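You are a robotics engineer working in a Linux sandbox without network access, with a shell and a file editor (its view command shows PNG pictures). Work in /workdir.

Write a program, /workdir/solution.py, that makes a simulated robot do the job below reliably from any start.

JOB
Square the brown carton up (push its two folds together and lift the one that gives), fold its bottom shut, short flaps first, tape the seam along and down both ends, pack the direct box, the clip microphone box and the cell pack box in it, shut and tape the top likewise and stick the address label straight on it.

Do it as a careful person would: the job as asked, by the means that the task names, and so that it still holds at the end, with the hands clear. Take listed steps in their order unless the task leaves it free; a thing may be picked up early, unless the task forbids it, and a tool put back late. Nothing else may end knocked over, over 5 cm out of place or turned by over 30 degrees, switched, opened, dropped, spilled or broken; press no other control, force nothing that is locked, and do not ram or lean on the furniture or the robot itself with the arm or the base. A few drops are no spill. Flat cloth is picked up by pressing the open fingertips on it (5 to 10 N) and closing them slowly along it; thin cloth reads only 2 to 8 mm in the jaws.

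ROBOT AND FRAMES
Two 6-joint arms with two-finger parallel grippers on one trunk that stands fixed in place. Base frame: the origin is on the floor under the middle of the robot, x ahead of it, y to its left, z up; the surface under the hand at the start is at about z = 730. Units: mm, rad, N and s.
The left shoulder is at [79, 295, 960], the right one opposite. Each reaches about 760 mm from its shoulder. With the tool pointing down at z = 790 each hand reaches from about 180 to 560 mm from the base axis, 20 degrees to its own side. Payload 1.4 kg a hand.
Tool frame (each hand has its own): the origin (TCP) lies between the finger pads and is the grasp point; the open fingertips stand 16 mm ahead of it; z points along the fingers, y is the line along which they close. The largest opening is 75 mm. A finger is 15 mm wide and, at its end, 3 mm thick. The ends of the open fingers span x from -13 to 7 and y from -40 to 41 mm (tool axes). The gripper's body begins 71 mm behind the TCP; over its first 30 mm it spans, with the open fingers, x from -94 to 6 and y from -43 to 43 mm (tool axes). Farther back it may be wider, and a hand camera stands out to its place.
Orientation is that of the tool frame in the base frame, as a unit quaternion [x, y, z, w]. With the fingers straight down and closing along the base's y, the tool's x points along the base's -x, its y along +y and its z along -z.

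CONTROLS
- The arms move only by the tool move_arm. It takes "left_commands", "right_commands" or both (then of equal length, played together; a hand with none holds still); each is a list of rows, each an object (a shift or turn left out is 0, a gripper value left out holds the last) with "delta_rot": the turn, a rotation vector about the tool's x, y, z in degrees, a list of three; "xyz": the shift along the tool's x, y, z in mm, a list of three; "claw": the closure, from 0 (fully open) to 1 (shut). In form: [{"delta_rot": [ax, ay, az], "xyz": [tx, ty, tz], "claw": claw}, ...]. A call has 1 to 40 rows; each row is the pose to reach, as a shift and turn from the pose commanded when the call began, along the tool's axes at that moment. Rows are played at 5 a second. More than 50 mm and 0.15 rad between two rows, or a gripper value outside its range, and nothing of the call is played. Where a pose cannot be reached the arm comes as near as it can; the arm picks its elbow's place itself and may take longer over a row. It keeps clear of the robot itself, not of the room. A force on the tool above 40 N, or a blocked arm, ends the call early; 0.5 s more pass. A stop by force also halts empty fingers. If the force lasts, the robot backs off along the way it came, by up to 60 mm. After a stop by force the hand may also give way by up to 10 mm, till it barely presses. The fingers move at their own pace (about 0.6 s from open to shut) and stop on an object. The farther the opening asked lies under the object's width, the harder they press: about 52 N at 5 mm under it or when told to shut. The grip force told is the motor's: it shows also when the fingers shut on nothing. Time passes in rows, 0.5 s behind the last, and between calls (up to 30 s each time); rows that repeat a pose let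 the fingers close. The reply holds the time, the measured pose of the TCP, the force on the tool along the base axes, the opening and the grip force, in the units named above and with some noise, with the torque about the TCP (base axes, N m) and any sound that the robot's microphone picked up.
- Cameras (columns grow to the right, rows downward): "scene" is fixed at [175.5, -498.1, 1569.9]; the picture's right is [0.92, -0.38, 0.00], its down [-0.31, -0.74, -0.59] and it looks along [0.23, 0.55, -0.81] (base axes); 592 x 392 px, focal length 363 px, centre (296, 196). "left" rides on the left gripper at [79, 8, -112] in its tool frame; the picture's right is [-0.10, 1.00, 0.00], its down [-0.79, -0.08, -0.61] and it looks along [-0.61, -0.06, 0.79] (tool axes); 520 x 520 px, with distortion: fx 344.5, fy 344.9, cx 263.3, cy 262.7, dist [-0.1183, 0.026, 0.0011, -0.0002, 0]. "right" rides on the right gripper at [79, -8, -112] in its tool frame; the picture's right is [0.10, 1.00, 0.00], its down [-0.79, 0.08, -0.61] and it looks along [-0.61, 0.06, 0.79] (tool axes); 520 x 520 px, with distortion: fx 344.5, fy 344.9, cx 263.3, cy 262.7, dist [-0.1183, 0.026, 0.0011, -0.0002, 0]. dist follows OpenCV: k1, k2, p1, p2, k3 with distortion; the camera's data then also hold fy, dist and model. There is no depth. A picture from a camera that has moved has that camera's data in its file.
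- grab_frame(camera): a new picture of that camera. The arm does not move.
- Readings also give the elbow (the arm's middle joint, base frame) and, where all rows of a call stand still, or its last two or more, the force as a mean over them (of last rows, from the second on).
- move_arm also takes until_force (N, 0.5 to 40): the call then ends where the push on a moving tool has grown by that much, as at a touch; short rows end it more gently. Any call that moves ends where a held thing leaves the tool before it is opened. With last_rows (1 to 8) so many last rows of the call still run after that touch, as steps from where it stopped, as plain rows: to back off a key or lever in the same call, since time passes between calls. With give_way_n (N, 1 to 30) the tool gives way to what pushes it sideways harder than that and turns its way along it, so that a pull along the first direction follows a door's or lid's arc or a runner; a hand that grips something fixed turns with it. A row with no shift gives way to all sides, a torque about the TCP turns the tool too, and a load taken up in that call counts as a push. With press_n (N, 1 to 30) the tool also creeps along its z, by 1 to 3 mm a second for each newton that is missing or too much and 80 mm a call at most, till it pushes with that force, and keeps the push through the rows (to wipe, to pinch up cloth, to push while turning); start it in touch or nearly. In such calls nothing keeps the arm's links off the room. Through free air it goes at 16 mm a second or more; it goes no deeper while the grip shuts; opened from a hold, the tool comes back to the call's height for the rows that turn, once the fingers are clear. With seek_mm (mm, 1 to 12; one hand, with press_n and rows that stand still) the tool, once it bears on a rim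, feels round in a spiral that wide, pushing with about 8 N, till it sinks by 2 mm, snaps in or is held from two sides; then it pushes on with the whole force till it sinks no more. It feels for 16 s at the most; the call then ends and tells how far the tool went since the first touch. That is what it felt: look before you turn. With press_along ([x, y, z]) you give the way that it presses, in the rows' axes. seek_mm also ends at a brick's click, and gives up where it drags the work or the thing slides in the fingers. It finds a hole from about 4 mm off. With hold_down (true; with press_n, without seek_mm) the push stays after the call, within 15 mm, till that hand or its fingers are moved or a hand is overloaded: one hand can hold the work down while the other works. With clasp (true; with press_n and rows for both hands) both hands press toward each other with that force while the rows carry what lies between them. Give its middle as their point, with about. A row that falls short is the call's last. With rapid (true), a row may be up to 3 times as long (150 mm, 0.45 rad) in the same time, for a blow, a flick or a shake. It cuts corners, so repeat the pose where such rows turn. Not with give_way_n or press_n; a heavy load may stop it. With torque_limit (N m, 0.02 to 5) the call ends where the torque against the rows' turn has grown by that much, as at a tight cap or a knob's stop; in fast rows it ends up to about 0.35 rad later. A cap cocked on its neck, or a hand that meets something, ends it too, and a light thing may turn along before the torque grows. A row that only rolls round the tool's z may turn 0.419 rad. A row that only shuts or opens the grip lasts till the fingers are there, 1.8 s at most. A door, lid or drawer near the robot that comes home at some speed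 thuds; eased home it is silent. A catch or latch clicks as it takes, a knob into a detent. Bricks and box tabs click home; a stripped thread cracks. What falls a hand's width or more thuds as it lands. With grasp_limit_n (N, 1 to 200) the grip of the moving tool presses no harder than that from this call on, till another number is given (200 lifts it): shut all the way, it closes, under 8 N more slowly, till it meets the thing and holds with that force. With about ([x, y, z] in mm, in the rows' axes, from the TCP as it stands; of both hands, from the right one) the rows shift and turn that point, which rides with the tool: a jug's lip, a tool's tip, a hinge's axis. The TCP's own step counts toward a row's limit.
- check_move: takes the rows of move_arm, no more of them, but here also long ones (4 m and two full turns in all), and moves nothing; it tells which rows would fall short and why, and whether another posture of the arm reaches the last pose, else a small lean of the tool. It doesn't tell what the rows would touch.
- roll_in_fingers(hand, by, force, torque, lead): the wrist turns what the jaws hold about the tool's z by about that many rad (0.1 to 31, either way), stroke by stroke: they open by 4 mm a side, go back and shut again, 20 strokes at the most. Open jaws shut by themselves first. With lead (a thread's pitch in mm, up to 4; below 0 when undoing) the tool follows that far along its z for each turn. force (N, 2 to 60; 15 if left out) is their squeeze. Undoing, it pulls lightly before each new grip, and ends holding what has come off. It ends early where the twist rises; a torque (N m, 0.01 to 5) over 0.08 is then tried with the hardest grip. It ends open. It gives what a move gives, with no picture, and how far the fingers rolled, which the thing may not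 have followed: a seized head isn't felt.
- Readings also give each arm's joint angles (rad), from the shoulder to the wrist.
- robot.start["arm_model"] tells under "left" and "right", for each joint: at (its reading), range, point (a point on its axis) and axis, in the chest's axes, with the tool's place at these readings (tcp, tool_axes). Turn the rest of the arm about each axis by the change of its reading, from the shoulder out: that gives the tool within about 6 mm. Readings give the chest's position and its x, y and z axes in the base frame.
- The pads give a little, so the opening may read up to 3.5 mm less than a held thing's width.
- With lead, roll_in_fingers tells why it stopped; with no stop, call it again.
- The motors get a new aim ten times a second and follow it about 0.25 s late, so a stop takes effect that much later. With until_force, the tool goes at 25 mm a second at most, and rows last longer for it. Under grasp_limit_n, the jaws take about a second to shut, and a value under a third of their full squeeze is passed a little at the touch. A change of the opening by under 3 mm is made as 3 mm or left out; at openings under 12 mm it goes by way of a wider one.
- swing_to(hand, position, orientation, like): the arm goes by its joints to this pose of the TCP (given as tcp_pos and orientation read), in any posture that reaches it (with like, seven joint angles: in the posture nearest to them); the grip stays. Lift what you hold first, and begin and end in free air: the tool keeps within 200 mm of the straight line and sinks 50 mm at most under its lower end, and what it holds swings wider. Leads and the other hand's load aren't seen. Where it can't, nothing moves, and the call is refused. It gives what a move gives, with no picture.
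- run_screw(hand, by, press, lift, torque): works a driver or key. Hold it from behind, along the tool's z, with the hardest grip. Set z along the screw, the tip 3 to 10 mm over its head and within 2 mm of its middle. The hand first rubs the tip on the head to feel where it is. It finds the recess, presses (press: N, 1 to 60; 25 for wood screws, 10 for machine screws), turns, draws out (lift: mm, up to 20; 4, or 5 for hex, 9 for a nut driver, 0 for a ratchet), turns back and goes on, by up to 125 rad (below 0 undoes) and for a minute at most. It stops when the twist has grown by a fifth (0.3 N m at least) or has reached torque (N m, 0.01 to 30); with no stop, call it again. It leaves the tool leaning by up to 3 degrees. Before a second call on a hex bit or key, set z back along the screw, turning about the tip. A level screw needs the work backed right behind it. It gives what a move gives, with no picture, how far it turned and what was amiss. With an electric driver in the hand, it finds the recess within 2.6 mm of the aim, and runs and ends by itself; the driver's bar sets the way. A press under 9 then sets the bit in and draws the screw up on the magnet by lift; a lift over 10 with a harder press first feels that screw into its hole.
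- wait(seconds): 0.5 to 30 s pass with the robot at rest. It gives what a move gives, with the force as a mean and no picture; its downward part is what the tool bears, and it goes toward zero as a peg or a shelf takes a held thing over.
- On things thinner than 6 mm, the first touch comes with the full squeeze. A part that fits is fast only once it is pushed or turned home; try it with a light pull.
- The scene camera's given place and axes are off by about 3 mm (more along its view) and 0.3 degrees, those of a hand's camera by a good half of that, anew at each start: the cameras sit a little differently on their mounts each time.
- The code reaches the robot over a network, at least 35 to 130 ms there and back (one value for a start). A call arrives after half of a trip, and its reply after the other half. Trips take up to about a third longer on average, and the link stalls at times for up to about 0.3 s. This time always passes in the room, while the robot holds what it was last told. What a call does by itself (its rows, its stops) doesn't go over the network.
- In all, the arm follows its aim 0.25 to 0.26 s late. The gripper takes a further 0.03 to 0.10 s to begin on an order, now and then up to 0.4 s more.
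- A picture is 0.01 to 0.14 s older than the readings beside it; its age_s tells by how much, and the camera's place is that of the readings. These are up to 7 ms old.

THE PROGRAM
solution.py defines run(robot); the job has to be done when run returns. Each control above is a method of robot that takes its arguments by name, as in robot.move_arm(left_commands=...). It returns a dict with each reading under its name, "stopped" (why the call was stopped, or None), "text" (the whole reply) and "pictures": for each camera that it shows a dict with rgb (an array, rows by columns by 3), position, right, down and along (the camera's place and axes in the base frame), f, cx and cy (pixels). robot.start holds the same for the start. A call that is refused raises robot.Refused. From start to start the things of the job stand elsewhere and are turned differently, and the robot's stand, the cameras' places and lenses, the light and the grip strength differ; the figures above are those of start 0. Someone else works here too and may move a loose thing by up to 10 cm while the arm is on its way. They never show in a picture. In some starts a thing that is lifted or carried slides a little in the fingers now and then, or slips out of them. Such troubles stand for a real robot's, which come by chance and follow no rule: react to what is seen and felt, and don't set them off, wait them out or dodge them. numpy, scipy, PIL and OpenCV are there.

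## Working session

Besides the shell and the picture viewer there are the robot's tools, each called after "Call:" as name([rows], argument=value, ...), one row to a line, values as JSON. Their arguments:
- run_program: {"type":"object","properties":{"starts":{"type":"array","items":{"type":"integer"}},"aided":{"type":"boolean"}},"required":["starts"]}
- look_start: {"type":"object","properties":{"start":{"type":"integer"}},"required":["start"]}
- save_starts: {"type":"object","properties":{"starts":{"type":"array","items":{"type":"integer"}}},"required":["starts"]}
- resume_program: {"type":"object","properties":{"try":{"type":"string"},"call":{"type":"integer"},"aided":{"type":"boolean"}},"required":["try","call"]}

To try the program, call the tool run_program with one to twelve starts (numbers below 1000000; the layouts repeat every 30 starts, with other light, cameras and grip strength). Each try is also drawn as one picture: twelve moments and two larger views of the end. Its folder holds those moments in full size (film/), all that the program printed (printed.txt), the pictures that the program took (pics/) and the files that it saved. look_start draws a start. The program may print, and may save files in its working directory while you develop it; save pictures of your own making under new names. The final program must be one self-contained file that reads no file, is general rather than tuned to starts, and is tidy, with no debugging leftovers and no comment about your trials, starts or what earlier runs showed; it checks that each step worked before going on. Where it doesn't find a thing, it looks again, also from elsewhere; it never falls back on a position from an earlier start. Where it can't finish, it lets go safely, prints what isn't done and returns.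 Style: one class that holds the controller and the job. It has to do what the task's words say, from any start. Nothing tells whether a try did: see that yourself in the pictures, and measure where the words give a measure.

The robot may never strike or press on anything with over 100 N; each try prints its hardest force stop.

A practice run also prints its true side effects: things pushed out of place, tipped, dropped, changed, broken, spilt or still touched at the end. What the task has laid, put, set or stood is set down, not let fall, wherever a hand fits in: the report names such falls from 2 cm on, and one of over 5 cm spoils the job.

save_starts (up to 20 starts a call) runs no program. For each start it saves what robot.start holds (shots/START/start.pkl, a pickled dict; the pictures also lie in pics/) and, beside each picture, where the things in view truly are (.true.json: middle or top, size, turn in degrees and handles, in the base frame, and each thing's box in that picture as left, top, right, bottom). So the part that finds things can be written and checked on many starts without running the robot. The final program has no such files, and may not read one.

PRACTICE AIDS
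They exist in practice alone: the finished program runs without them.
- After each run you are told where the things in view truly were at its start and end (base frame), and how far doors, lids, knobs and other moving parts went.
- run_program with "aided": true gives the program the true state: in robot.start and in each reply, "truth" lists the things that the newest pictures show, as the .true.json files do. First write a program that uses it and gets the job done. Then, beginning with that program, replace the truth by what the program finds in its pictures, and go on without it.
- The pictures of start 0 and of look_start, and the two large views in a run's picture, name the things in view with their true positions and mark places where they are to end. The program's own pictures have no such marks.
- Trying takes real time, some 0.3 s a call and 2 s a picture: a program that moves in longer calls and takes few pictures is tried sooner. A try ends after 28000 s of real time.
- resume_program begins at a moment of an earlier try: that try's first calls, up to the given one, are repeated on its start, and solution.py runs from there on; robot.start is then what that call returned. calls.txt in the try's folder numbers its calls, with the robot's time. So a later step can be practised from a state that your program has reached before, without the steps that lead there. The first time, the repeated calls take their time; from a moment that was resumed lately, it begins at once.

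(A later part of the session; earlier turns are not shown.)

Call:
run_program(starts=[100,101,102,103,104,105,106,107,108,109])

```text
start 100: the program ran to its end; ended at 1251 s after 621 calls; force stops 0; side effects: cell pack box was let fall 2 cm into its place; picture: runs/096_start100/film.png
truly, at the start (base frame, mm): brown carton middle [427.0, -242.0, 732.0], turned -19.0 degrees; direct box middle [379.0, -25.0, 748.0], turned 11.0 degrees; brown carton inside top [413.0, -284.0, 803.0], turned -19.0 degrees; clip microphone box middle [342.0, 203.0, 746.0], turned -67.0 degrees; cell pack box middle [592.0, -77.0, 745.0], turned -14.0 degrees; address label middle [647.0, 62.0, 805.0], turned -100.0 degrees; brown carton left wall middle [399.0, -232.0, 738.0], turned to 2.0 degrees (shut 90.0, open 0.0); brown carton left bottom flap middle [372.0, -310.0, 738.0], turned to 0.0 degrees (shut 90.0, open 0.0); brown carton front bottom flap middle [399.0, -324.0, 732.0], turned to 0.0 degrees (shut 90.0, open 0.0); brown carton left top flap middle [426.0, -154.0, 738.0], turned to 0.0 degrees (shut 90.0, open 0.0); brown carton front top flap middle [455.0, -160.0, 732.0], turned to 0.0 degrees (shut 90.0, open 0.0); brown carton back wall middle [560.0, -287.0, 741.0], turned to 178.0 degrees (shut 90.0, open 0.0); brown carton back bottom flap middle [532.0, -369.0, 741.0], turned to 0.0 degrees (shut 90.0, open 0.0); brown carton back top flap middle [588.0, -206.0, 741.0], turned to 0.0 degrees (shut 90.0, open 0.0)
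truly, at the end (base frame, mm): brown carton middle [497.0, -128.0, 782.0], turned -95.0 degrees; address label middle [391.0, -123.0, 835.0], turned 176.0 degrees
truly, parts that move: brown carton left wall turns from 90 (shut) to 0 (open) degrees: 2 at the start, 2 to 135 on the way, 87.3 at the end; brown carton left bottom flap turns from 90 (shut) to 0 (open) degrees: 0 at the start, 0 to 149.5 on the way, 89.7 at the end; brown carton front bottom flap turns from 90 (shut) to 0 (open) degrees: 0 at the start, 0 to 90.3 on the way, 90 at the end; brown carton left top flap turns from 90 (shut) to 0 (open) degrees: 0 at the start, -72.2 to 148.4 on the way, 90 at the end; brown carton front top flap turns from 90 (shut) to 0 (open) degrees: 0 at the start, -1.5 to 90.4 on the way, 90.3 at the end; brown carton back wall turns from 90 (shut) to 0 (open) degrees: 178 at the start, 45 to 178 on the way, 92.7 at the end; brown carton back bottom flap turns from 90 (shut) to 0 (open) degrees: 0 at the start, -1.4 to 90.4 on the way, 90 at the end; brown carton back top flap turns from 90 (shut) to 0 (open) degrees: 0 at the start, -0.1 to 90.3 on the way, 90.2 at the end
The label is 0 degrees off the line of the seam.
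The carton is packed, shut, taped and labelled.

start 101: the program did not end by itself; ended at 97 s after 43 calls; force stops 0; side effects: none; picture: runs/096_start101/film.png
truly, at the start (base frame, mm): brown carton middle [404.0, -100.0, 732.0], turned -107.0 degrees; direct box middle [397.0, 335.0, 748.0], turned -143.0 degrees; brown carton inside top [361.0, -87.0, 803.0], turned -107.0 degrees; clip microphone box middle [402.0, 199.0, 746.0], turned -168.0 degrees; cell pack box middle [548.0, 88.0, 745.0], turned -44.0 degrees; address label middle [661.0, 177.0, 805.0], turned -79.0 degrees; brown carton left bottom flap middle [333.0, -47.0, 738.0], turned to 0.0 degrees (shut 90.0, open 0.0); brown carton front bottom flap middle [321.0, -75.0, 732.0], turned to 0.0 degrees (shut 90.0, open 0.0); brown carton back bottom flap middle [280.0, -209.0, 741.0], turned to 0.0 degrees (shut 90.0, open 0.0); brown carton left wall middle [412.0, -71.0, 738.0], turned to 2.0 degrees (shut 90.0, open 0.0); brown carton back wall middle [363.0, -234.0, 741.0], turned to 178.0 degrees (shut 90.0, open 0.0); brown carton left top flap middle [491.0, -95.0, 738.0], turned to 0.0 degrees (shut 90.0, open 0.0); brown carton front top flap middle [486.0, -125.0, 732.0], turned to 0.0 degrees (shut 90.0, open 0.0); brown carton back top flap middle [446.0, -259.0, 741.0], turned to 0.0 degrees (shut 90.0, open 0.0); label feeder middle [699.0, 184.0, 767.0], turned -79.0 degrees
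truly, at the end (base frame, mm): brown carton middle [404.0, -100.0, 732.0], turned -107.0 degrees; direct box middle [397.0, 335.0, 748.0], turned -143.0 degrees; brown carton inside top [361.0, -87.0, 803.0], turned -107.0 degrees; clip microphone box middle [402.0, 199.0, 746.0], turned -168.0 degrees; cell pack box middle [548.0, 88.0, 745.0], turned -44.0 degrees; address label middle [661.0, 177.0, 805.0], turned -79.0 degrees
truly, parts that move: brown carton left bottom flap turns from 90 (shut) to 0 (open) degrees: 0 at the start, 0 to 0 on the way, 0 at the end; brown carton front bottom flap turns from 90 (shut) to 0 (open) degrees: 0 at the start, 0 to 0 on the way, 0 at the end; brown carton back bottom flap turns from 90 (shut) to 0 (open) degrees: 0 at the start, 0 to 0 on the way, 0 at the end; brown carton left wall turns from 90 (shut) to 0 (open) degrees: 2 at the start, 2 to 2 on the way, 2 at the end; brown carton back wall turns from 90 (shut) to 0 (open) degrees: 178 at the start, 178 to 178 on the way, 178 at the end; brown carton left top flap turns from 90 (shut) to 0 (open) degrees: 0 at the start, 0 to 0 on the way, 0 at the end; brown carton front top flap turns from 90 (shut) to 0 (open) degrees: 0 at the start, 0 to 0 on the way, 0 at the end; brown carton back top flap turns from 90 (shut) to 0 (open) degrees: 0 at the start, 0 to 0 on the way, 0 at the end

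start 102: the program ran to its end; ended at 1252 s after 626 calls; force stops 0; side effects: none; picture: runs/096_start102/film.png
truly, at the start (base frame, mm): brown carton middle [331.0, -172.0, 732.0], turned -83.0 degrees; direct box middle [403.0, 186.0, 748.0], turned 135.0 degrees; brown carton inside top [286.0, -177.0, 803.0], turned -83.0 degrees; clip microphone box middle [284.0, 18.0, 746.0], turned 63.0 degrees; cell pack box middle [593.0, -21.0, 745.0], turned 50.0 degrees; address label middle [514.0, 127.0, 805.0], turned -106.0 degrees; brown carton left wall middle [327.0, -142.0, 738.0], turned to 2.0 degrees (shut 90.0, open 0.0); brown carton back wall middle [348.0, -311.0, 741.0], turned to 178.0 degrees (shut 90.0, open 0.0); brown carton front bottom flap middle [245.0, -182.0, 732.0], turned to 0.0 degrees (shut 90.0, open 0.0); brown carton left bottom flap middle [245.0, -152.0, 738.0], turned to 0.0 degrees (shut 90.0, open 0.0); brown carton front top flap middle [416.0, -161.0, 732.0], turned to 0.0 degrees (shut 90.0, open 0.0); brown carton back bottom flap middle [262.0, -321.0, 741.0], turned to 0.0 degrees (shut 90.0, open 0.0); brown carton left top flap middle [409.0, -132.0, 738.0], turned to 0.0 degrees (shut 90.0, open 0.0); brown carton back top flap middle [434.0, -300.0, 741.0], turned to 0.0 degrees (shut 90.0, open 0.0); blue tape gun middle [403.0, -539.0, 759.0], turned -4.0 degrees; carton leaflet middle [737.0, -307.0, 863.0], turned -92.0 degrees
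truly, at the end (base frame, mm): brown carton middle [485.0, -127.0, 782.0], turned -94.0 degrees; address label middle [379.0, -122.0, 835.0], turned 178.0 degrees
truly, parts that move: brown carton left wall turns from 90 (shut) to 0 (open) degrees: 2 at the start, 2 to 135 on the way, 87.2 at the end; brown carton back wall turns from 90 (shut) to 0 (open) degrees: 178 at the start, 45 to 178 on the way, 92.8 at the end; brown carton front bottom flap turns from 90 (shut) to 0 (open) degrees: 0 at the start, 0 to 90.4 on the way, 90 at the end; brown carton left bottom flap turns from 90 (shut) to 0 (open) degrees: 0 at the start, 0 to 150 on the way, 89.7 at the end; brown carton front top flap turns from 90 (shut) to 0 (open) degrees: 0 at the start, -1.4 to 90.3 on the way, 90.2 at the end; brown carton back bottom flap turns from 90 (shut) to 0 (open) degrees: 0 at the start, -1.4 to 90.3 on the way, 90 at the end; brown carton left top flap turns from 90 (shut) to 0 (open) degrees: 0 at the start, -70.9 to 148.9 on the way, 90.3 at the end; brown carton back top flap turns from 90 (shut) to 0 (open) degrees: 0 at the start, 0 to 90.4 on the way, 90.3 at the end
Trying to make room: the fingers have missed the clip microphone box.
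The label is 1 degrees off the line of the seam.
The carton is packed, shut, taped and labelled.

start 103: the program ran to its end; ended at 1308 s after 644 calls; force stops 0; side effects: none; picture: runs/096_start103/film.png
truly, at the start (base frame, mm): direct box middle [438.0, -60.0, 748.0], turned -179.0 degrees; brown carton inside top [455.0, -220.0, 803.0], turned -96.0 degrees; clip microphone box middle [414.0, 84.0, 746.0], turned 46.0 degrees; cell pack box middle [601.0, 45.0, 745.0], turned -2.0 degrees; address label middle [721.0, -46.0, 805.0], turned -90.0 degrees; brown carton left bottom flap middle [420.0, -186.0, 738.0], turned to 0.0 degrees (shut 90.0, open 0.0); brown carton front bottom flap middle [413.0, -215.0, 732.0], turned to 0.0 degrees (shut 90.0, open 0.0); brown carton back bottom flap middle [399.0, -354.0, 741.0], turned to 0.0 degrees (shut 90.0, open 0.0); brown carton left wall middle [502.0, -194.0, 738.0], turned to 2.0 degrees (shut 90.0, open 0.0); brown carton back wall middle [485.0, -363.0, 741.0], turned to 178.0 degrees (shut 90.0, open 0.0); brown carton left top flap middle [584.0, -203.0, 738.0], turned to 0.0 degrees (shut 90.0, open 0.0); brown carton front top flap middle [585.0, -233.0, 732.0], turned to 0.0 degrees (shut 90.0, open 0.0); brown carton back top flap middle [570.0, -373.0, 741.0], turned to 0.0 degrees (shut 90.0, open 0.0)
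truly, at the end (base frame, mm): brown carton middle [508.0, -130.0, 782.0], turned -95.0 degrees; address label middle [400.0, -136.0, 835.0], turned 176.0 degrees
truly, parts that move: brown carton left bottom flap turns from 90 (shut) to 0 (open) degrees: 0 at the start, 0 to 148.9 on the way, 89.7 at the end; brown carton front bottom flap turns from 90 (shut) to 0 (open) degrees: 0 at the start, 0 to 90.3 on the way, 90 at the end; brown carton back bottom flap turns from 90 (shut) to 0 (open) degrees: 0 at the start, -1.4 to 90.4 on the way, 90.1 at the end; brown carton left wall turns from 90 (shut) to 0 (open) degrees: 2 at the start, 2 to 135 on the way, 87.2 at the end; brown carton back wall turns from 90 (shut) to 0 (open) degrees: 178 at the start, 45 to 178 on the way, 92.8 at the end; brown carton left top flap turns from 90 (shut) to 0 (open) degrees: 0 at the start, -74.5 to 147.7 on the way, 90 at the end; brown carton front top flap turns from 90 (shut) to 0 (open) degrees: 0 at the start, -1.4 to 90.3 on the way, 90.2 at the end; brown carton back top flap turns from 90 (shut) to 0 (open) degrees: 0 at the start, -0.1 to 90.3 on the way, 90.3 at the end
Trying to stick the label on: the label has stayed on the feeder.
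The label is 0 degrees off the line of the seam.
The carton is packed, shut, taped and labelled.

start 104: the program ran to its end; ended at 1545 s after 857 calls; force stops 0; side effects: none; picture: runs/096_start104/film.png
truly, at the start (base frame, mm): brown carton middle [376.0, -62.0, 732.0], turned -36.0 degrees; direct box middle [387.0, 261.0, 748.0], turned 39.0 degrees; brown carton inside top [350.0, -98.0, 803.0], turned -36.0 degrees; clip microphone box middle [261.0, 229.0, 746.0], turned -52.0 degrees; cell pack box middle [443.0, 138.0, 745.0], turned -87.0 degrees; address label middle [562.0, 114.0, 805.0], turned -75.0 degrees; brown carton left bottom flap middle [303.0, -111.0, 738.0], turned to 0.0 degrees (shut 90.0, open 0.0); brown carton left wall middle [352.0, -45.0, 738.0], turned to 2.0 degrees (shut 90.0, open 0.0); brown carton front bottom flap middle [325.0, -132.0, 732.0], turned to 0.0 degrees (shut 90.0, open 0.0); brown carton left top flap middle [400.0, 22.0, 738.0], turned to 0.0 degrees (shut 90.0, open 0.0); brown carton front top flap middle [427.0, 7.0, 732.0], turned to 0.0 degrees (shut 90.0, open 0.0); label feeder middle [598.0, 124.0, 767.0], turned -75.0 degrees; brown carton back bottom flap middle [439.0, -214.0, 741.0], turned to 0.0 degrees (shut 90.0, open 0.0); brown carton back wall middle [489.0, -145.0, 741.0], turned to 178.0 degrees (shut 90.0, open 0.0); brown carton back top flap middle [540.0, -75.0, 741.0], turned to 0.0 degrees (shut 90.0, open 0.0); blue tape gun middle [408.0, -405.0, 759.0], turned 0.0 degrees
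truly, at the end (base frame, mm): brown carton middle [509.0, -117.0, 782.0], turned -95.0 degrees; address label middle [402.0, -109.0, 835.0], turned 175.0 degrees
truly, parts that move: brown carton left bottom flap turns from 90 (shut) to 0 (open) degrees: 0 at the start, 0 to 149.7 on the way, 89.8 at the end; brown carton left wall turns from 90 (shut) to 0 (open) degrees: 2 at the start, 2 to 135 on the way, 87.2 at the end; brown carton front bottom flap turns from 90 (shut) to 0 (open) degrees: 0 at the start, 0 to 90.4 on the way, 90 at the end; brown carton left top flap turns from 90 (shut) to 0 (open) degrees: 0 at the start, -69.5 to 147.9 on the way, 90 at the end; brown carton front top flap turns from 90 (shut) to 0 (open) degrees: 0 at the start, -1.4 to 90.3 on the way, 90.2 at the end; brown carton back bottom flap turns from 90 (shut) to 0 (open) degrees: 0 at the start, -1.4 to 90.3 on the way, 90 at the end; brown carton back wall turns from 90 (shut) to 0 (open) degrees: 178 at the start, 45 to 178 on the way, 92.8 at the end; brown carton back top flap turns from 90 (shut) to 0 (open) degrees: 0 at the start, -0.4 to 90.3 on the way, 90.3 at the end
Trying to make room: a move was stopped: stopped in row 11 (left hand): the held thing left the tool; the commanded pose is now the measured one.
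Trying to square the carton: the flat carton does not come to its place.
Trying to square the carton: the flat carton does not come to its place.
The label is 0 degrees off the line of the seam.
The carton is packed, shut, taped and labelled.

start 105: the program did not end by itself; ended at 102 s after 43 calls; force stops 0; side effects: none; picture: runs/096_start105/film.png
truly, at the start (base frame, mm): brown carton middle [516.0, -152.0, 732.0], turned -77.0 degrees; direct box middle [584.0, 73.0, 748.0], turned -145.0 degrees; brown carton inside top [473.0, -162.0, 803.0], turned -77.0 degrees; clip microphone box middle [397.0, 187.0, 746.0], turned 59.0 degrees; cell pack box middle [550.0, 212.0, 745.0], turned -114.0 degrees; address label middle [696.0, 101.0, 805.0], turned -87.0 degrees; brown carton left bottom flap middle [429.0, -142.0, 738.0], turned to 0.0 degrees (shut 90.0, open 0.0); brown carton front bottom flap middle [432.0, -172.0, 732.0], turned to 0.0 degrees (shut 90.0, open 0.0); brown carton left wall middle [510.0, -123.0, 738.0], turned to 2.0 degrees (shut 90.0, open 0.0); brown carton back bottom flap middle [464.0, -308.0, 741.0], turned to 0.0 degrees (shut 90.0, open 0.0); brown carton left top flap middle [590.0, -105.0, 738.0], turned to 0.0 degrees (shut 90.0, open 0.0); brown carton front top flap middle [601.0, -133.0, 732.0], turned to 0.0 degrees (shut 90.0, open 0.0); brown carton back wall middle [548.0, -289.0, 741.0], turned to 178.0 degrees (shut 90.0, open 0.0); brown carton back top flap middle [632.0, -269.0, 741.0], turned to 0.0 degrees (shut 90.0, open 0.0)
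truly, at the end (base frame, mm): brown carton middle [516.0, -152.0, 732.0], turned -77.0 degrees; direct box middle [584.0, 73.0, 748.0], turned -145.0 degrees; brown carton inside top [473.0, -162.0, 803.0], turned -77.0 degrees; clip microphone box middle [397.0, 187.0, 746.0], turned 59.0 degrees; cell pack box middle [550.0, 212.0, 745.0], turned -114.0 degrees; address label middle [696.0, 101.0, 805.0], turned -87.0 degrees
truly, parts that move: brown carton left bottom flap turns from 90 (shut) to 0 (open) degrees: 0 at the start, 0 to 0 on the way, 0 at the end; brown carton front bottom flap turns from 90 (shut) to 0 (open) degrees: 0 at the start, 0 to 0 on the way, 0 at the end; brown carton left wall turns from 90 (shut) to 0 (open) degrees: 2 at the start, 2 to 2 on the way, 2 at the end; brown carton back bottom flap turns from 90 (shut) to 0 (open) degrees: 0 at the start, 0 to 0 on the way, 0 at the end; brown carton left top flap turns from 90 (shut) to 0 (open) degrees: 0 at the start, 0 to 0 on the way, 0 at the end; brown carton front top flap turns from 90 (shut) to 0 (open) degrees: 0 at the start, 0 to 0 on the way, 0 at the end; brown carton back wall turns from 90 (shut) to 0 (open) degrees: 178 at the start, 178 to 178 on the way, 178 at the end; brown carton back top flap turns from 90 (shut) to 0 (open) degrees: 0 at the start, 0 to 0 on the way, 0 at the end

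start 106: the program ran to its end; ended at 1265 s after 605 calls; force stops 0; side effects: none; picture: runs/096_start106/film.png
truly, at the start (base frame, mm): brown carton middle [438.0, -86.0, 732.0], turned -90.0 degrees; direct box middle [439.0, 210.0, 748.0], turned 133.0 degrees; brown carton inside top [393.0, -86.0, 803.0], turned -90.0 degrees; clip microphone box middle [405.0, 83.0, 746.0], turned -1.0 degrees; cell pack box middle [526.0, 56.0, 745.0], turned -176.0 degrees; address label middle [621.0, 104.0, 805.0], turned -90.0 degrees; brown carton back bottom flap middle [352.0, -226.0, 741.0], turned to 0.0 degrees (shut 90.0, open 0.0); brown carton front bottom flap middle [352.0, -86.0, 732.0], turned to 0.0 degrees (shut 90.0, open 0.0); brown carton back wall middle [438.0, -226.0, 741.0], turned to 178.0 degrees (shut 90.0, open 0.0); brown carton left bottom flap middle [356.0, -56.0, 738.0], turned to 0.0 degrees (shut 90.0, open 0.0); brown carton left wall middle [438.0, -56.0, 738.0], turned to 2.0 degrees (shut 90.0, open 0.0); brown carton back top flap middle [524.0, -226.0, 741.0], turned to 0.0 degrees (shut 90.0, open 0.0); brown carton front top flap middle [524.0, -86.0, 732.0], turned to 0.0 degrees (shut 90.0, open 0.0); brown carton left top flap middle [520.0, -56.0, 738.0], turned to 0.0 degrees (shut 90.0, open 0.0); blue tape gun middle [462.0, -472.0, 759.0], turned 10.0 degrees; label feeder middle [659.0, 104.0, 767.0], turned -90.0 degrees
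truly, at the end (base frame, mm): brown carton middle [511.0, -128.0, 782.0], turned -95.0 degrees; address label middle [403.0, -124.0, 835.0], turned 176.0 degrees
truly, parts that move: brown carton back bottom flap turns from 90 (shut) to 0 (open) degrees: 0 at the start, -1.4 to 90.3 on the way, 90 at the end; brown carton front bottom flap turns from 90 (shut) to 0 (open) degrees: 0 at the start, 0 to 90.3 on the way, 90 at the end; brown carton back wall turns from 90 (shut) to 0 (open) degrees: 178 at the start, 45 to 178 on the way, 92.8 at the end; brown carton left bottom flap turns from 90 (shut) to 0 (open) degrees: 0 at the start, 0 to 149.2 on the way, 89.7 at the end; brown carton left wall turns from 90 (shut) to 0 (open) degrees: 2 at the start, 2 to 135 on the way, 87.2 at the end; brown carton back top flap turns from 90 (shut) to 0 (open) degrees: 0 at the start, 0 to 90.3 on the way, 90.3 at the end; brown carton front top flap turns from 90 (shut) to 0 (open) degrees: 0 at the start, -1.4 to 90.3 on the way, 90.2 at the end; brown carton left top flap turns from 90 (shut) to 0 (open) degrees: 0 at the start, -74 to 147.4 on the way, 90 at the end
Trying to pack the boxes: a move was stopped: stopped in row 6 (left hand): the held thing left the tool; the commanded pose is now the measured one.
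The label is 1 degrees off the line of the seam.
The carton is packed, shut, taped and labelled.

start 107: the program ran to its end; ended at 1218 s after 606 calls; force stops 0; side effects: none; picture: runs/096_start107/film.png
truly, at the start (base frame, mm): brown carton middle [397.0, -239.0, 732.0], turned -6.0 degrees; direct box middle [473.0, 82.0, 748.0], turned 82.0 degrees; brown carton inside top [392.0, -284.0, 803.0], turned -6.0 degrees; clip microphone box middle [375.0, 55.0, 746.0], turned 99.0 degrees; cell pack box middle [451.0, -54.0, 745.0], turned -3.0 degrees; address label middle [571.0, 57.0, 805.0], turned -86.0 degrees; brown carton left wall middle [367.0, -236.0, 738.0], turned to 2.0 degrees (shut 90.0, open 0.0); brown carton left bottom flap middle [358.0, -318.0, 738.0], turned to 0.0 degrees (shut 90.0, open 0.0); brown carton left top flap middle [377.0, -154.0, 738.0], turned to 0.0 degrees (shut 90.0, open 0.0); brown carton front bottom flap middle [388.0, -325.0, 732.0], turned to 0.0 degrees (shut 90.0, open 0.0); brown carton front top flap middle [407.0, -153.0, 732.0], turned to 0.0 degrees (shut 90.0, open 0.0); brown carton back wall middle [536.0, -255.0, 741.0], turned to 178.0 degrees (shut 90.0, open 0.0); brown carton back bottom flap middle [527.0, -341.0, 741.0], turned to 0.0 degrees (shut 90.0, open 0.0); brown carton back top flap middle [546.0, -169.0, 741.0], turned to 0.0 degrees (shut 90.0, open 0.0); blue tape gun middle [494.0, -592.0, 759.0], turned 29.0 degrees
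truly, at the end (base frame, mm): brown carton middle [496.0, -131.0, 782.0], turned -95.0 degrees; address label middle [389.0, -123.0, 835.0], turned 178.0 degrees
truly, parts that move: brown carton left wall turns from 90 (shut) to 0 (open) degrees: 2 at the start, 2 to 135 on the way, 87.3 at the end; brown carton left bottom flap turns from 90 (shut) to 0 (open) degrees: 0 at the start, 0 to 147.3 on the way, 89.7 at the end; brown carton left top flap turns from 90 (shut) to 0 (open) degrees: 0 at the start, -73.1 to 147.2 on the way, 89.9 at the end; brown carton front bottom flap turns from 90 (shut) to 0 (open) degrees: 0 at the start, 0 to 90.3 on the way, 90 at the end; brown carton front top flap turns from 90 (shut) to 0 (open) degrees: 0 at the start, -1.6 to 90.4 on the way, 90.3 at the end; brown carton back wall turns from 90 (shut) to 0 (open) degrees: 178 at the start, 45 to 178 on the way, 92.7 at the end; brown carton back bottom flap turns from 90 (shut) to 0 (open) degrees: 0 at the start, -1.9 to 90.4 on the way, 90 at the end; brown carton back top flap turns from 90 (shut) to 0 (open) degrees: 0 at the start, -0.3 to 90.3 on the way, 90 at the end
Trying to pack the boxes: a move was stopped: stopped in row 6 (left hand): the held thing left the tool; the commanded pose is now the measured one.
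The label is 2 degrees off the line of the seam.
The carton is packed, shut, taped and labelled.

start 108: the program ran to its end; ended at 1212 s after 599 calls; force stops 0; side effects: none; picture: runs/096_start108/film.png
truly, at the start (base frame, mm): brown carton middle [435.0, -209.0, 732.0], turned -76.0 degrees; direct box middle [402.0, -9.0, 748.0], turned 173.0 degrees; brown carton inside top [392.0, -220.0, 803.0], turned -76.0 degrees; clip microphone box middle [413.0, 102.0, 746.0], turned 113.0 degrees; cell pack box middle [528.0, 62.0, 745.0], turned 106.0 degrees; address label middle [671.0, 33.0, 805.0], turned -111.0 degrees; brown carton left bottom flap middle [348.0, -200.0, 738.0], turned to 0.0 degrees (shut 90.0, open 0.0); brown carton front bottom flap middle [351.0, -230.0, 732.0], turned to 0.0 degrees (shut 90.0, open 0.0); brown carton left wall middle [428.0, -180.0, 738.0], turned to 2.0 degrees (shut 90.0, open 0.0); brown carton back bottom flap middle [385.0, -366.0, 741.0], turned to 0.0 degrees (shut 90.0, open 0.0); brown carton left top flap middle [508.0, -160.0, 738.0], turned to 0.0 degrees (shut 90.0, open 0.0); brown carton front top flap middle [519.0, -188.0, 732.0], turned to 0.0 degrees (shut 90.0, open 0.0); brown carton back wall middle [469.0, -345.0, 741.0], turned to 178.0 degrees (shut 90.0, open 0.0); brown carton back top flap middle [553.0, -324.0, 741.0], turned to 0.0 degrees (shut 90.0, open 0.0)
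truly, at the end (base frame, mm): brown carton middle [507.0, -121.0, 782.0], turned -92.0 degrees; address label middle [397.0, -122.0, 835.0], turned -180.0 degrees
truly, parts that move: brown carton left bottom flap turns from 90 (shut) to 0 (open) degrees: 0 at the start, 0 to 148.7 on the way, 89.7 at the end; brown carton front bottom flap turns from 90 (shut) to 0 (open) degrees: 0 at the start, 0 to 90.3 on the way, 90 at the end; brown carton left wall turns from 90 (shut) to 0 (open) degrees: 2 at the start, 2 to 135 on the way, 88.2 at the end; brown carton back bottom flap turns from 90 (shut) to 0 (open) degrees: 0 at the start, -1.4 to 90.3 on the way, 90 at the end; brown carton left top flap turns from 90 (shut) to 0 (open) degrees: 0 at the start, -74.4 to 147.3 on the way, 90 at the end; brown carton front top flap turns from 90 (shut) to 0 (open) degrees: 0 at the start, -1.4 to 90.3 on the way, 90.2 at the end; brown carton back wall turns from 90 (shut) to 0 (open) degrees: 178 at the start, 45 to 178 on the way, 91.8 at the end; brown carton back top flap turns from 90 (shut) to 0 (open) degrees: 0 at the start, 0 to 90.3 on the way, 90.3 at the end
The label is 2 degrees off the line of the seam.
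The carton is packed, shut, taped and labelled.

start 109: the program ran to its end; ended at 1270 s after 625 calls; force stops 0; side effects: none; picture: runs/096_start109/film.png
truly, at the start (base frame, mm): brown carton middle [470.0, -167.0, 732.0], turned -74.0 degrees; direct box middle [503.0, 94.0, 748.0], turned 171.0 degrees; brown carton inside top [427.0, -179.0, 803.0], turned -74.0 degrees; clip microphone box middle [401.0, 42.0, 746.0], turned 97.0 degrees; cell pack box middle [650.0, 32.0, 745.0], turned -141.0 degrees; address label middle [745.0, 45.0, 805.0], turned -94.0 degrees; brown carton left bottom flap middle [382.0, -161.0, 738.0], turned to 0.0 degrees (shut 90.0, open 0.0); brown carton front bottom flap middle [387.0, -191.0, 732.0], turned to 0.0 degrees (shut 90.0, open 0.0); brown carton back bottom flap middle [425.0, -325.0, 741.0], turned to 0.0 degrees (shut 90.0, open 0.0); brown carton left wall middle [461.0, -138.0, 738.0], turned to 2.0 degrees (shut 90.0, open 0.0); brown carton back wall middle [508.0, -301.0, 741.0], turned to 178.0 degrees (shut 90.0, open 0.0); brown carton left top flap middle [541.0, -115.0, 738.0], turned to 0.0 degrees (shut 90.0, open 0.0); brown carton front top flap middle [553.0, -143.0, 732.0], turned to 0.0 degrees (shut 90.0, open 0.0); brown carton back top flap middle [591.0, -277.0, 741.0], turned to 0.0 degrees (shut 90.0, open 0.0)
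truly, at the end (base frame, mm): brown carton middle [503.0, -127.0, 782.0], turned -94.0 degrees; address label middle [395.0, -123.0, 835.0], turned 177.0 degrees
truly, parts that move: brown carton left bottom flap turns from 90 (shut) to 0 (open) degrees: 0 at the start, 0 to 149 on the way, 89.7 at the end; brown carton front bottom flap turns from 90 (shut) to 0 (open) degrees: 0 at the start, 0 to 90.3 on the way, 90 at the end; brown carton back bottom flap turns from 90 (shut) to 0 (open) degrees: 0 at the start, -1.4 to 90.3 on the way, 90 at the end; brown carton left wall turns from 90 (shut) to 0 (open) degrees: 2 at the start, 2 to 135 on the way, 87.2 at the end; brown carton back wall turns from 90 (shut) to 0 (open) degrees: 178 at the start, 45 to 178 on the way, 92.8 at the end; brown carton left top flap turns from 90 (shut) to 0 (open) degrees: 0 at the start, -73.2 to 147.8 on the way, 90 at the end; brown carton front top flap turns from 90 (shut) to 0 (open) degrees: 0 at the start, -1.5 to 90.3 on the way, 90.2 at the end; brown carton back top flap turns from 90 (shut) to 0 (open) degrees: 0 at the start, -0.6 to 90.3 on the way, 90.3 at the end
The label is 0 degrees off the line of the seam.
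The carton is packed, shut, taped and labelled.
```

```bash
cd /workdir; for s in 101 105; do echo "== $s"; ls runs/096_start$s; cat runs/096_start$s/printed.txt | tail -20; tail -5 runs/096_start$s/calls.txt; ls -la --time-style=full-iso runs/096_start$s runs/096_start$s/pics | tail -12; done; sed -n 40,50p runs/096_start100/calls.txt; free -m; nproc
```

```text
== 101
calls.txt
film
film.png
pics
printed.txt
solution.py
39 87.9 s grab_frame
40 92.7 s move_arm
41 92.8 s grab_frame
42 92.8 s grab_frame
43 97.4 s move_arm
-rw-r--r-- 1 agent agent    273 1970-01-01 00:00:00.000000000 +0000 042_right.json
-rw-r--r-- 1 agent agent 317924 1970-01-01 00:00:00.000000000 +0000 042_right.png
-rw-r--r-- 1 agent agent    276 1970-01-01 00:00:00.000000000 +0000 044_right.json
-rw-r--r-- 1 agent agent 322489 1970-01-01 00:00:00.000000000 +0000 044_right.png
-rw-r--r-- 1 agent agent    278 1970-01-01 00:00:00.000000000 +0000 047_right.json
-rw-r--r-- 1 agent agent 307179 1970-01-01 00:00:00.000000000 +0000 047_right.png
-rw-r--r-- 1 agent agent    276 1970-01-01 00:00:00.000000000 +0000 049_right.json
-rw-r--r-- 1 agent agent 325550 1970-01-01 00:00:00.000000000 +0000 049_right.png
-rw-r--r-- 1 agent agent    272 1970-01-01 00:00:00.000000000 +0000 052_right.json
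-rw-r--r-- 1 agent agent 310086 1970-01-01 00:00:00.000000000 +0000 052_right.png
-rw-r--r-- 1 agent agent    197 1970-01-01 00:00:00.000000000 +0000 053_scene.json
-rw-r--r-- 1 agent agent 343560 1970-01-01 00:00:00.000000000 +0000 053_scene.png
== 105
calls.txt
film
film.png
pics
printed.txt
solution.py
39 93.0 s grab_frame
40 97.9 s move_arm
41 98.1 s grab_frame
42 98.2 s grab_frame
43 101.6 s move_arm
-rw-r--r-- 1 agent agent    276 1970-01-01 00:00:00.000000000 +0000 043_right.json
-rw-r--r-- 1 agent agent 310908 1970-01-01 00:00:00.000000000 +0000 043_right.png
-rw-r--r-- 1 agent agent    278 1970-01-01 00:00:00.000000000 +0000 045_right.json
-rw-r--r-- 1 agent agent 280093 1970-01-01 00:00:00.000000000 +0000 045_right.png
-rw-r--r-- 1 agent agent    275 1970-01-01 00:00:00.000000000 +0000 048_right.json
-rw-r--r-- 1 agent agent 291625 1970-01-01 00:00:00.000000000 +0000 048_right.png
-rw-r--r-- 1 agent agent    276 1970-01-01 00:00:00.000000000 +0000 050_right.json
-rw-r--r-- 1 agent agent 319861 1970-01-01 00:00:00.000000000 +0000 050_right.png
-rw-r--r-- 1 agent agent    274 1970-01-01 00:00:00.000000000 +0000 053_right.json
-rw-r--r-- 1 agent agent 313898 1970-01-01 00:00:00.000000000 +0000 053_right.png
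-rw-r--r-- 1 agent agent    197 1970-01-01 00:00:00.000000000 +0000 055_scene.json
-rw-r--r-- 1 agent agent 325320 1970-01-01 00:00:00.000000000 +0000 055_scene.png
40 97.0 s move_arm
41 97.1 s grab_frame
42 97.2 s grab_frame
43 100.7 s move_arm
44 104.3 s move_arm
45 104.6 s grab_frame
46 105.2 s grab_frame
47 106.9 s move_arm
48 108.1 s move_arm
49 109.8 s move_arm
50 111.5 s move_arm
               total        used        free      shared  buff/cache   available
Mem:            3987         371        3671          13         136        3615
Swap:              0           0           0
2
```

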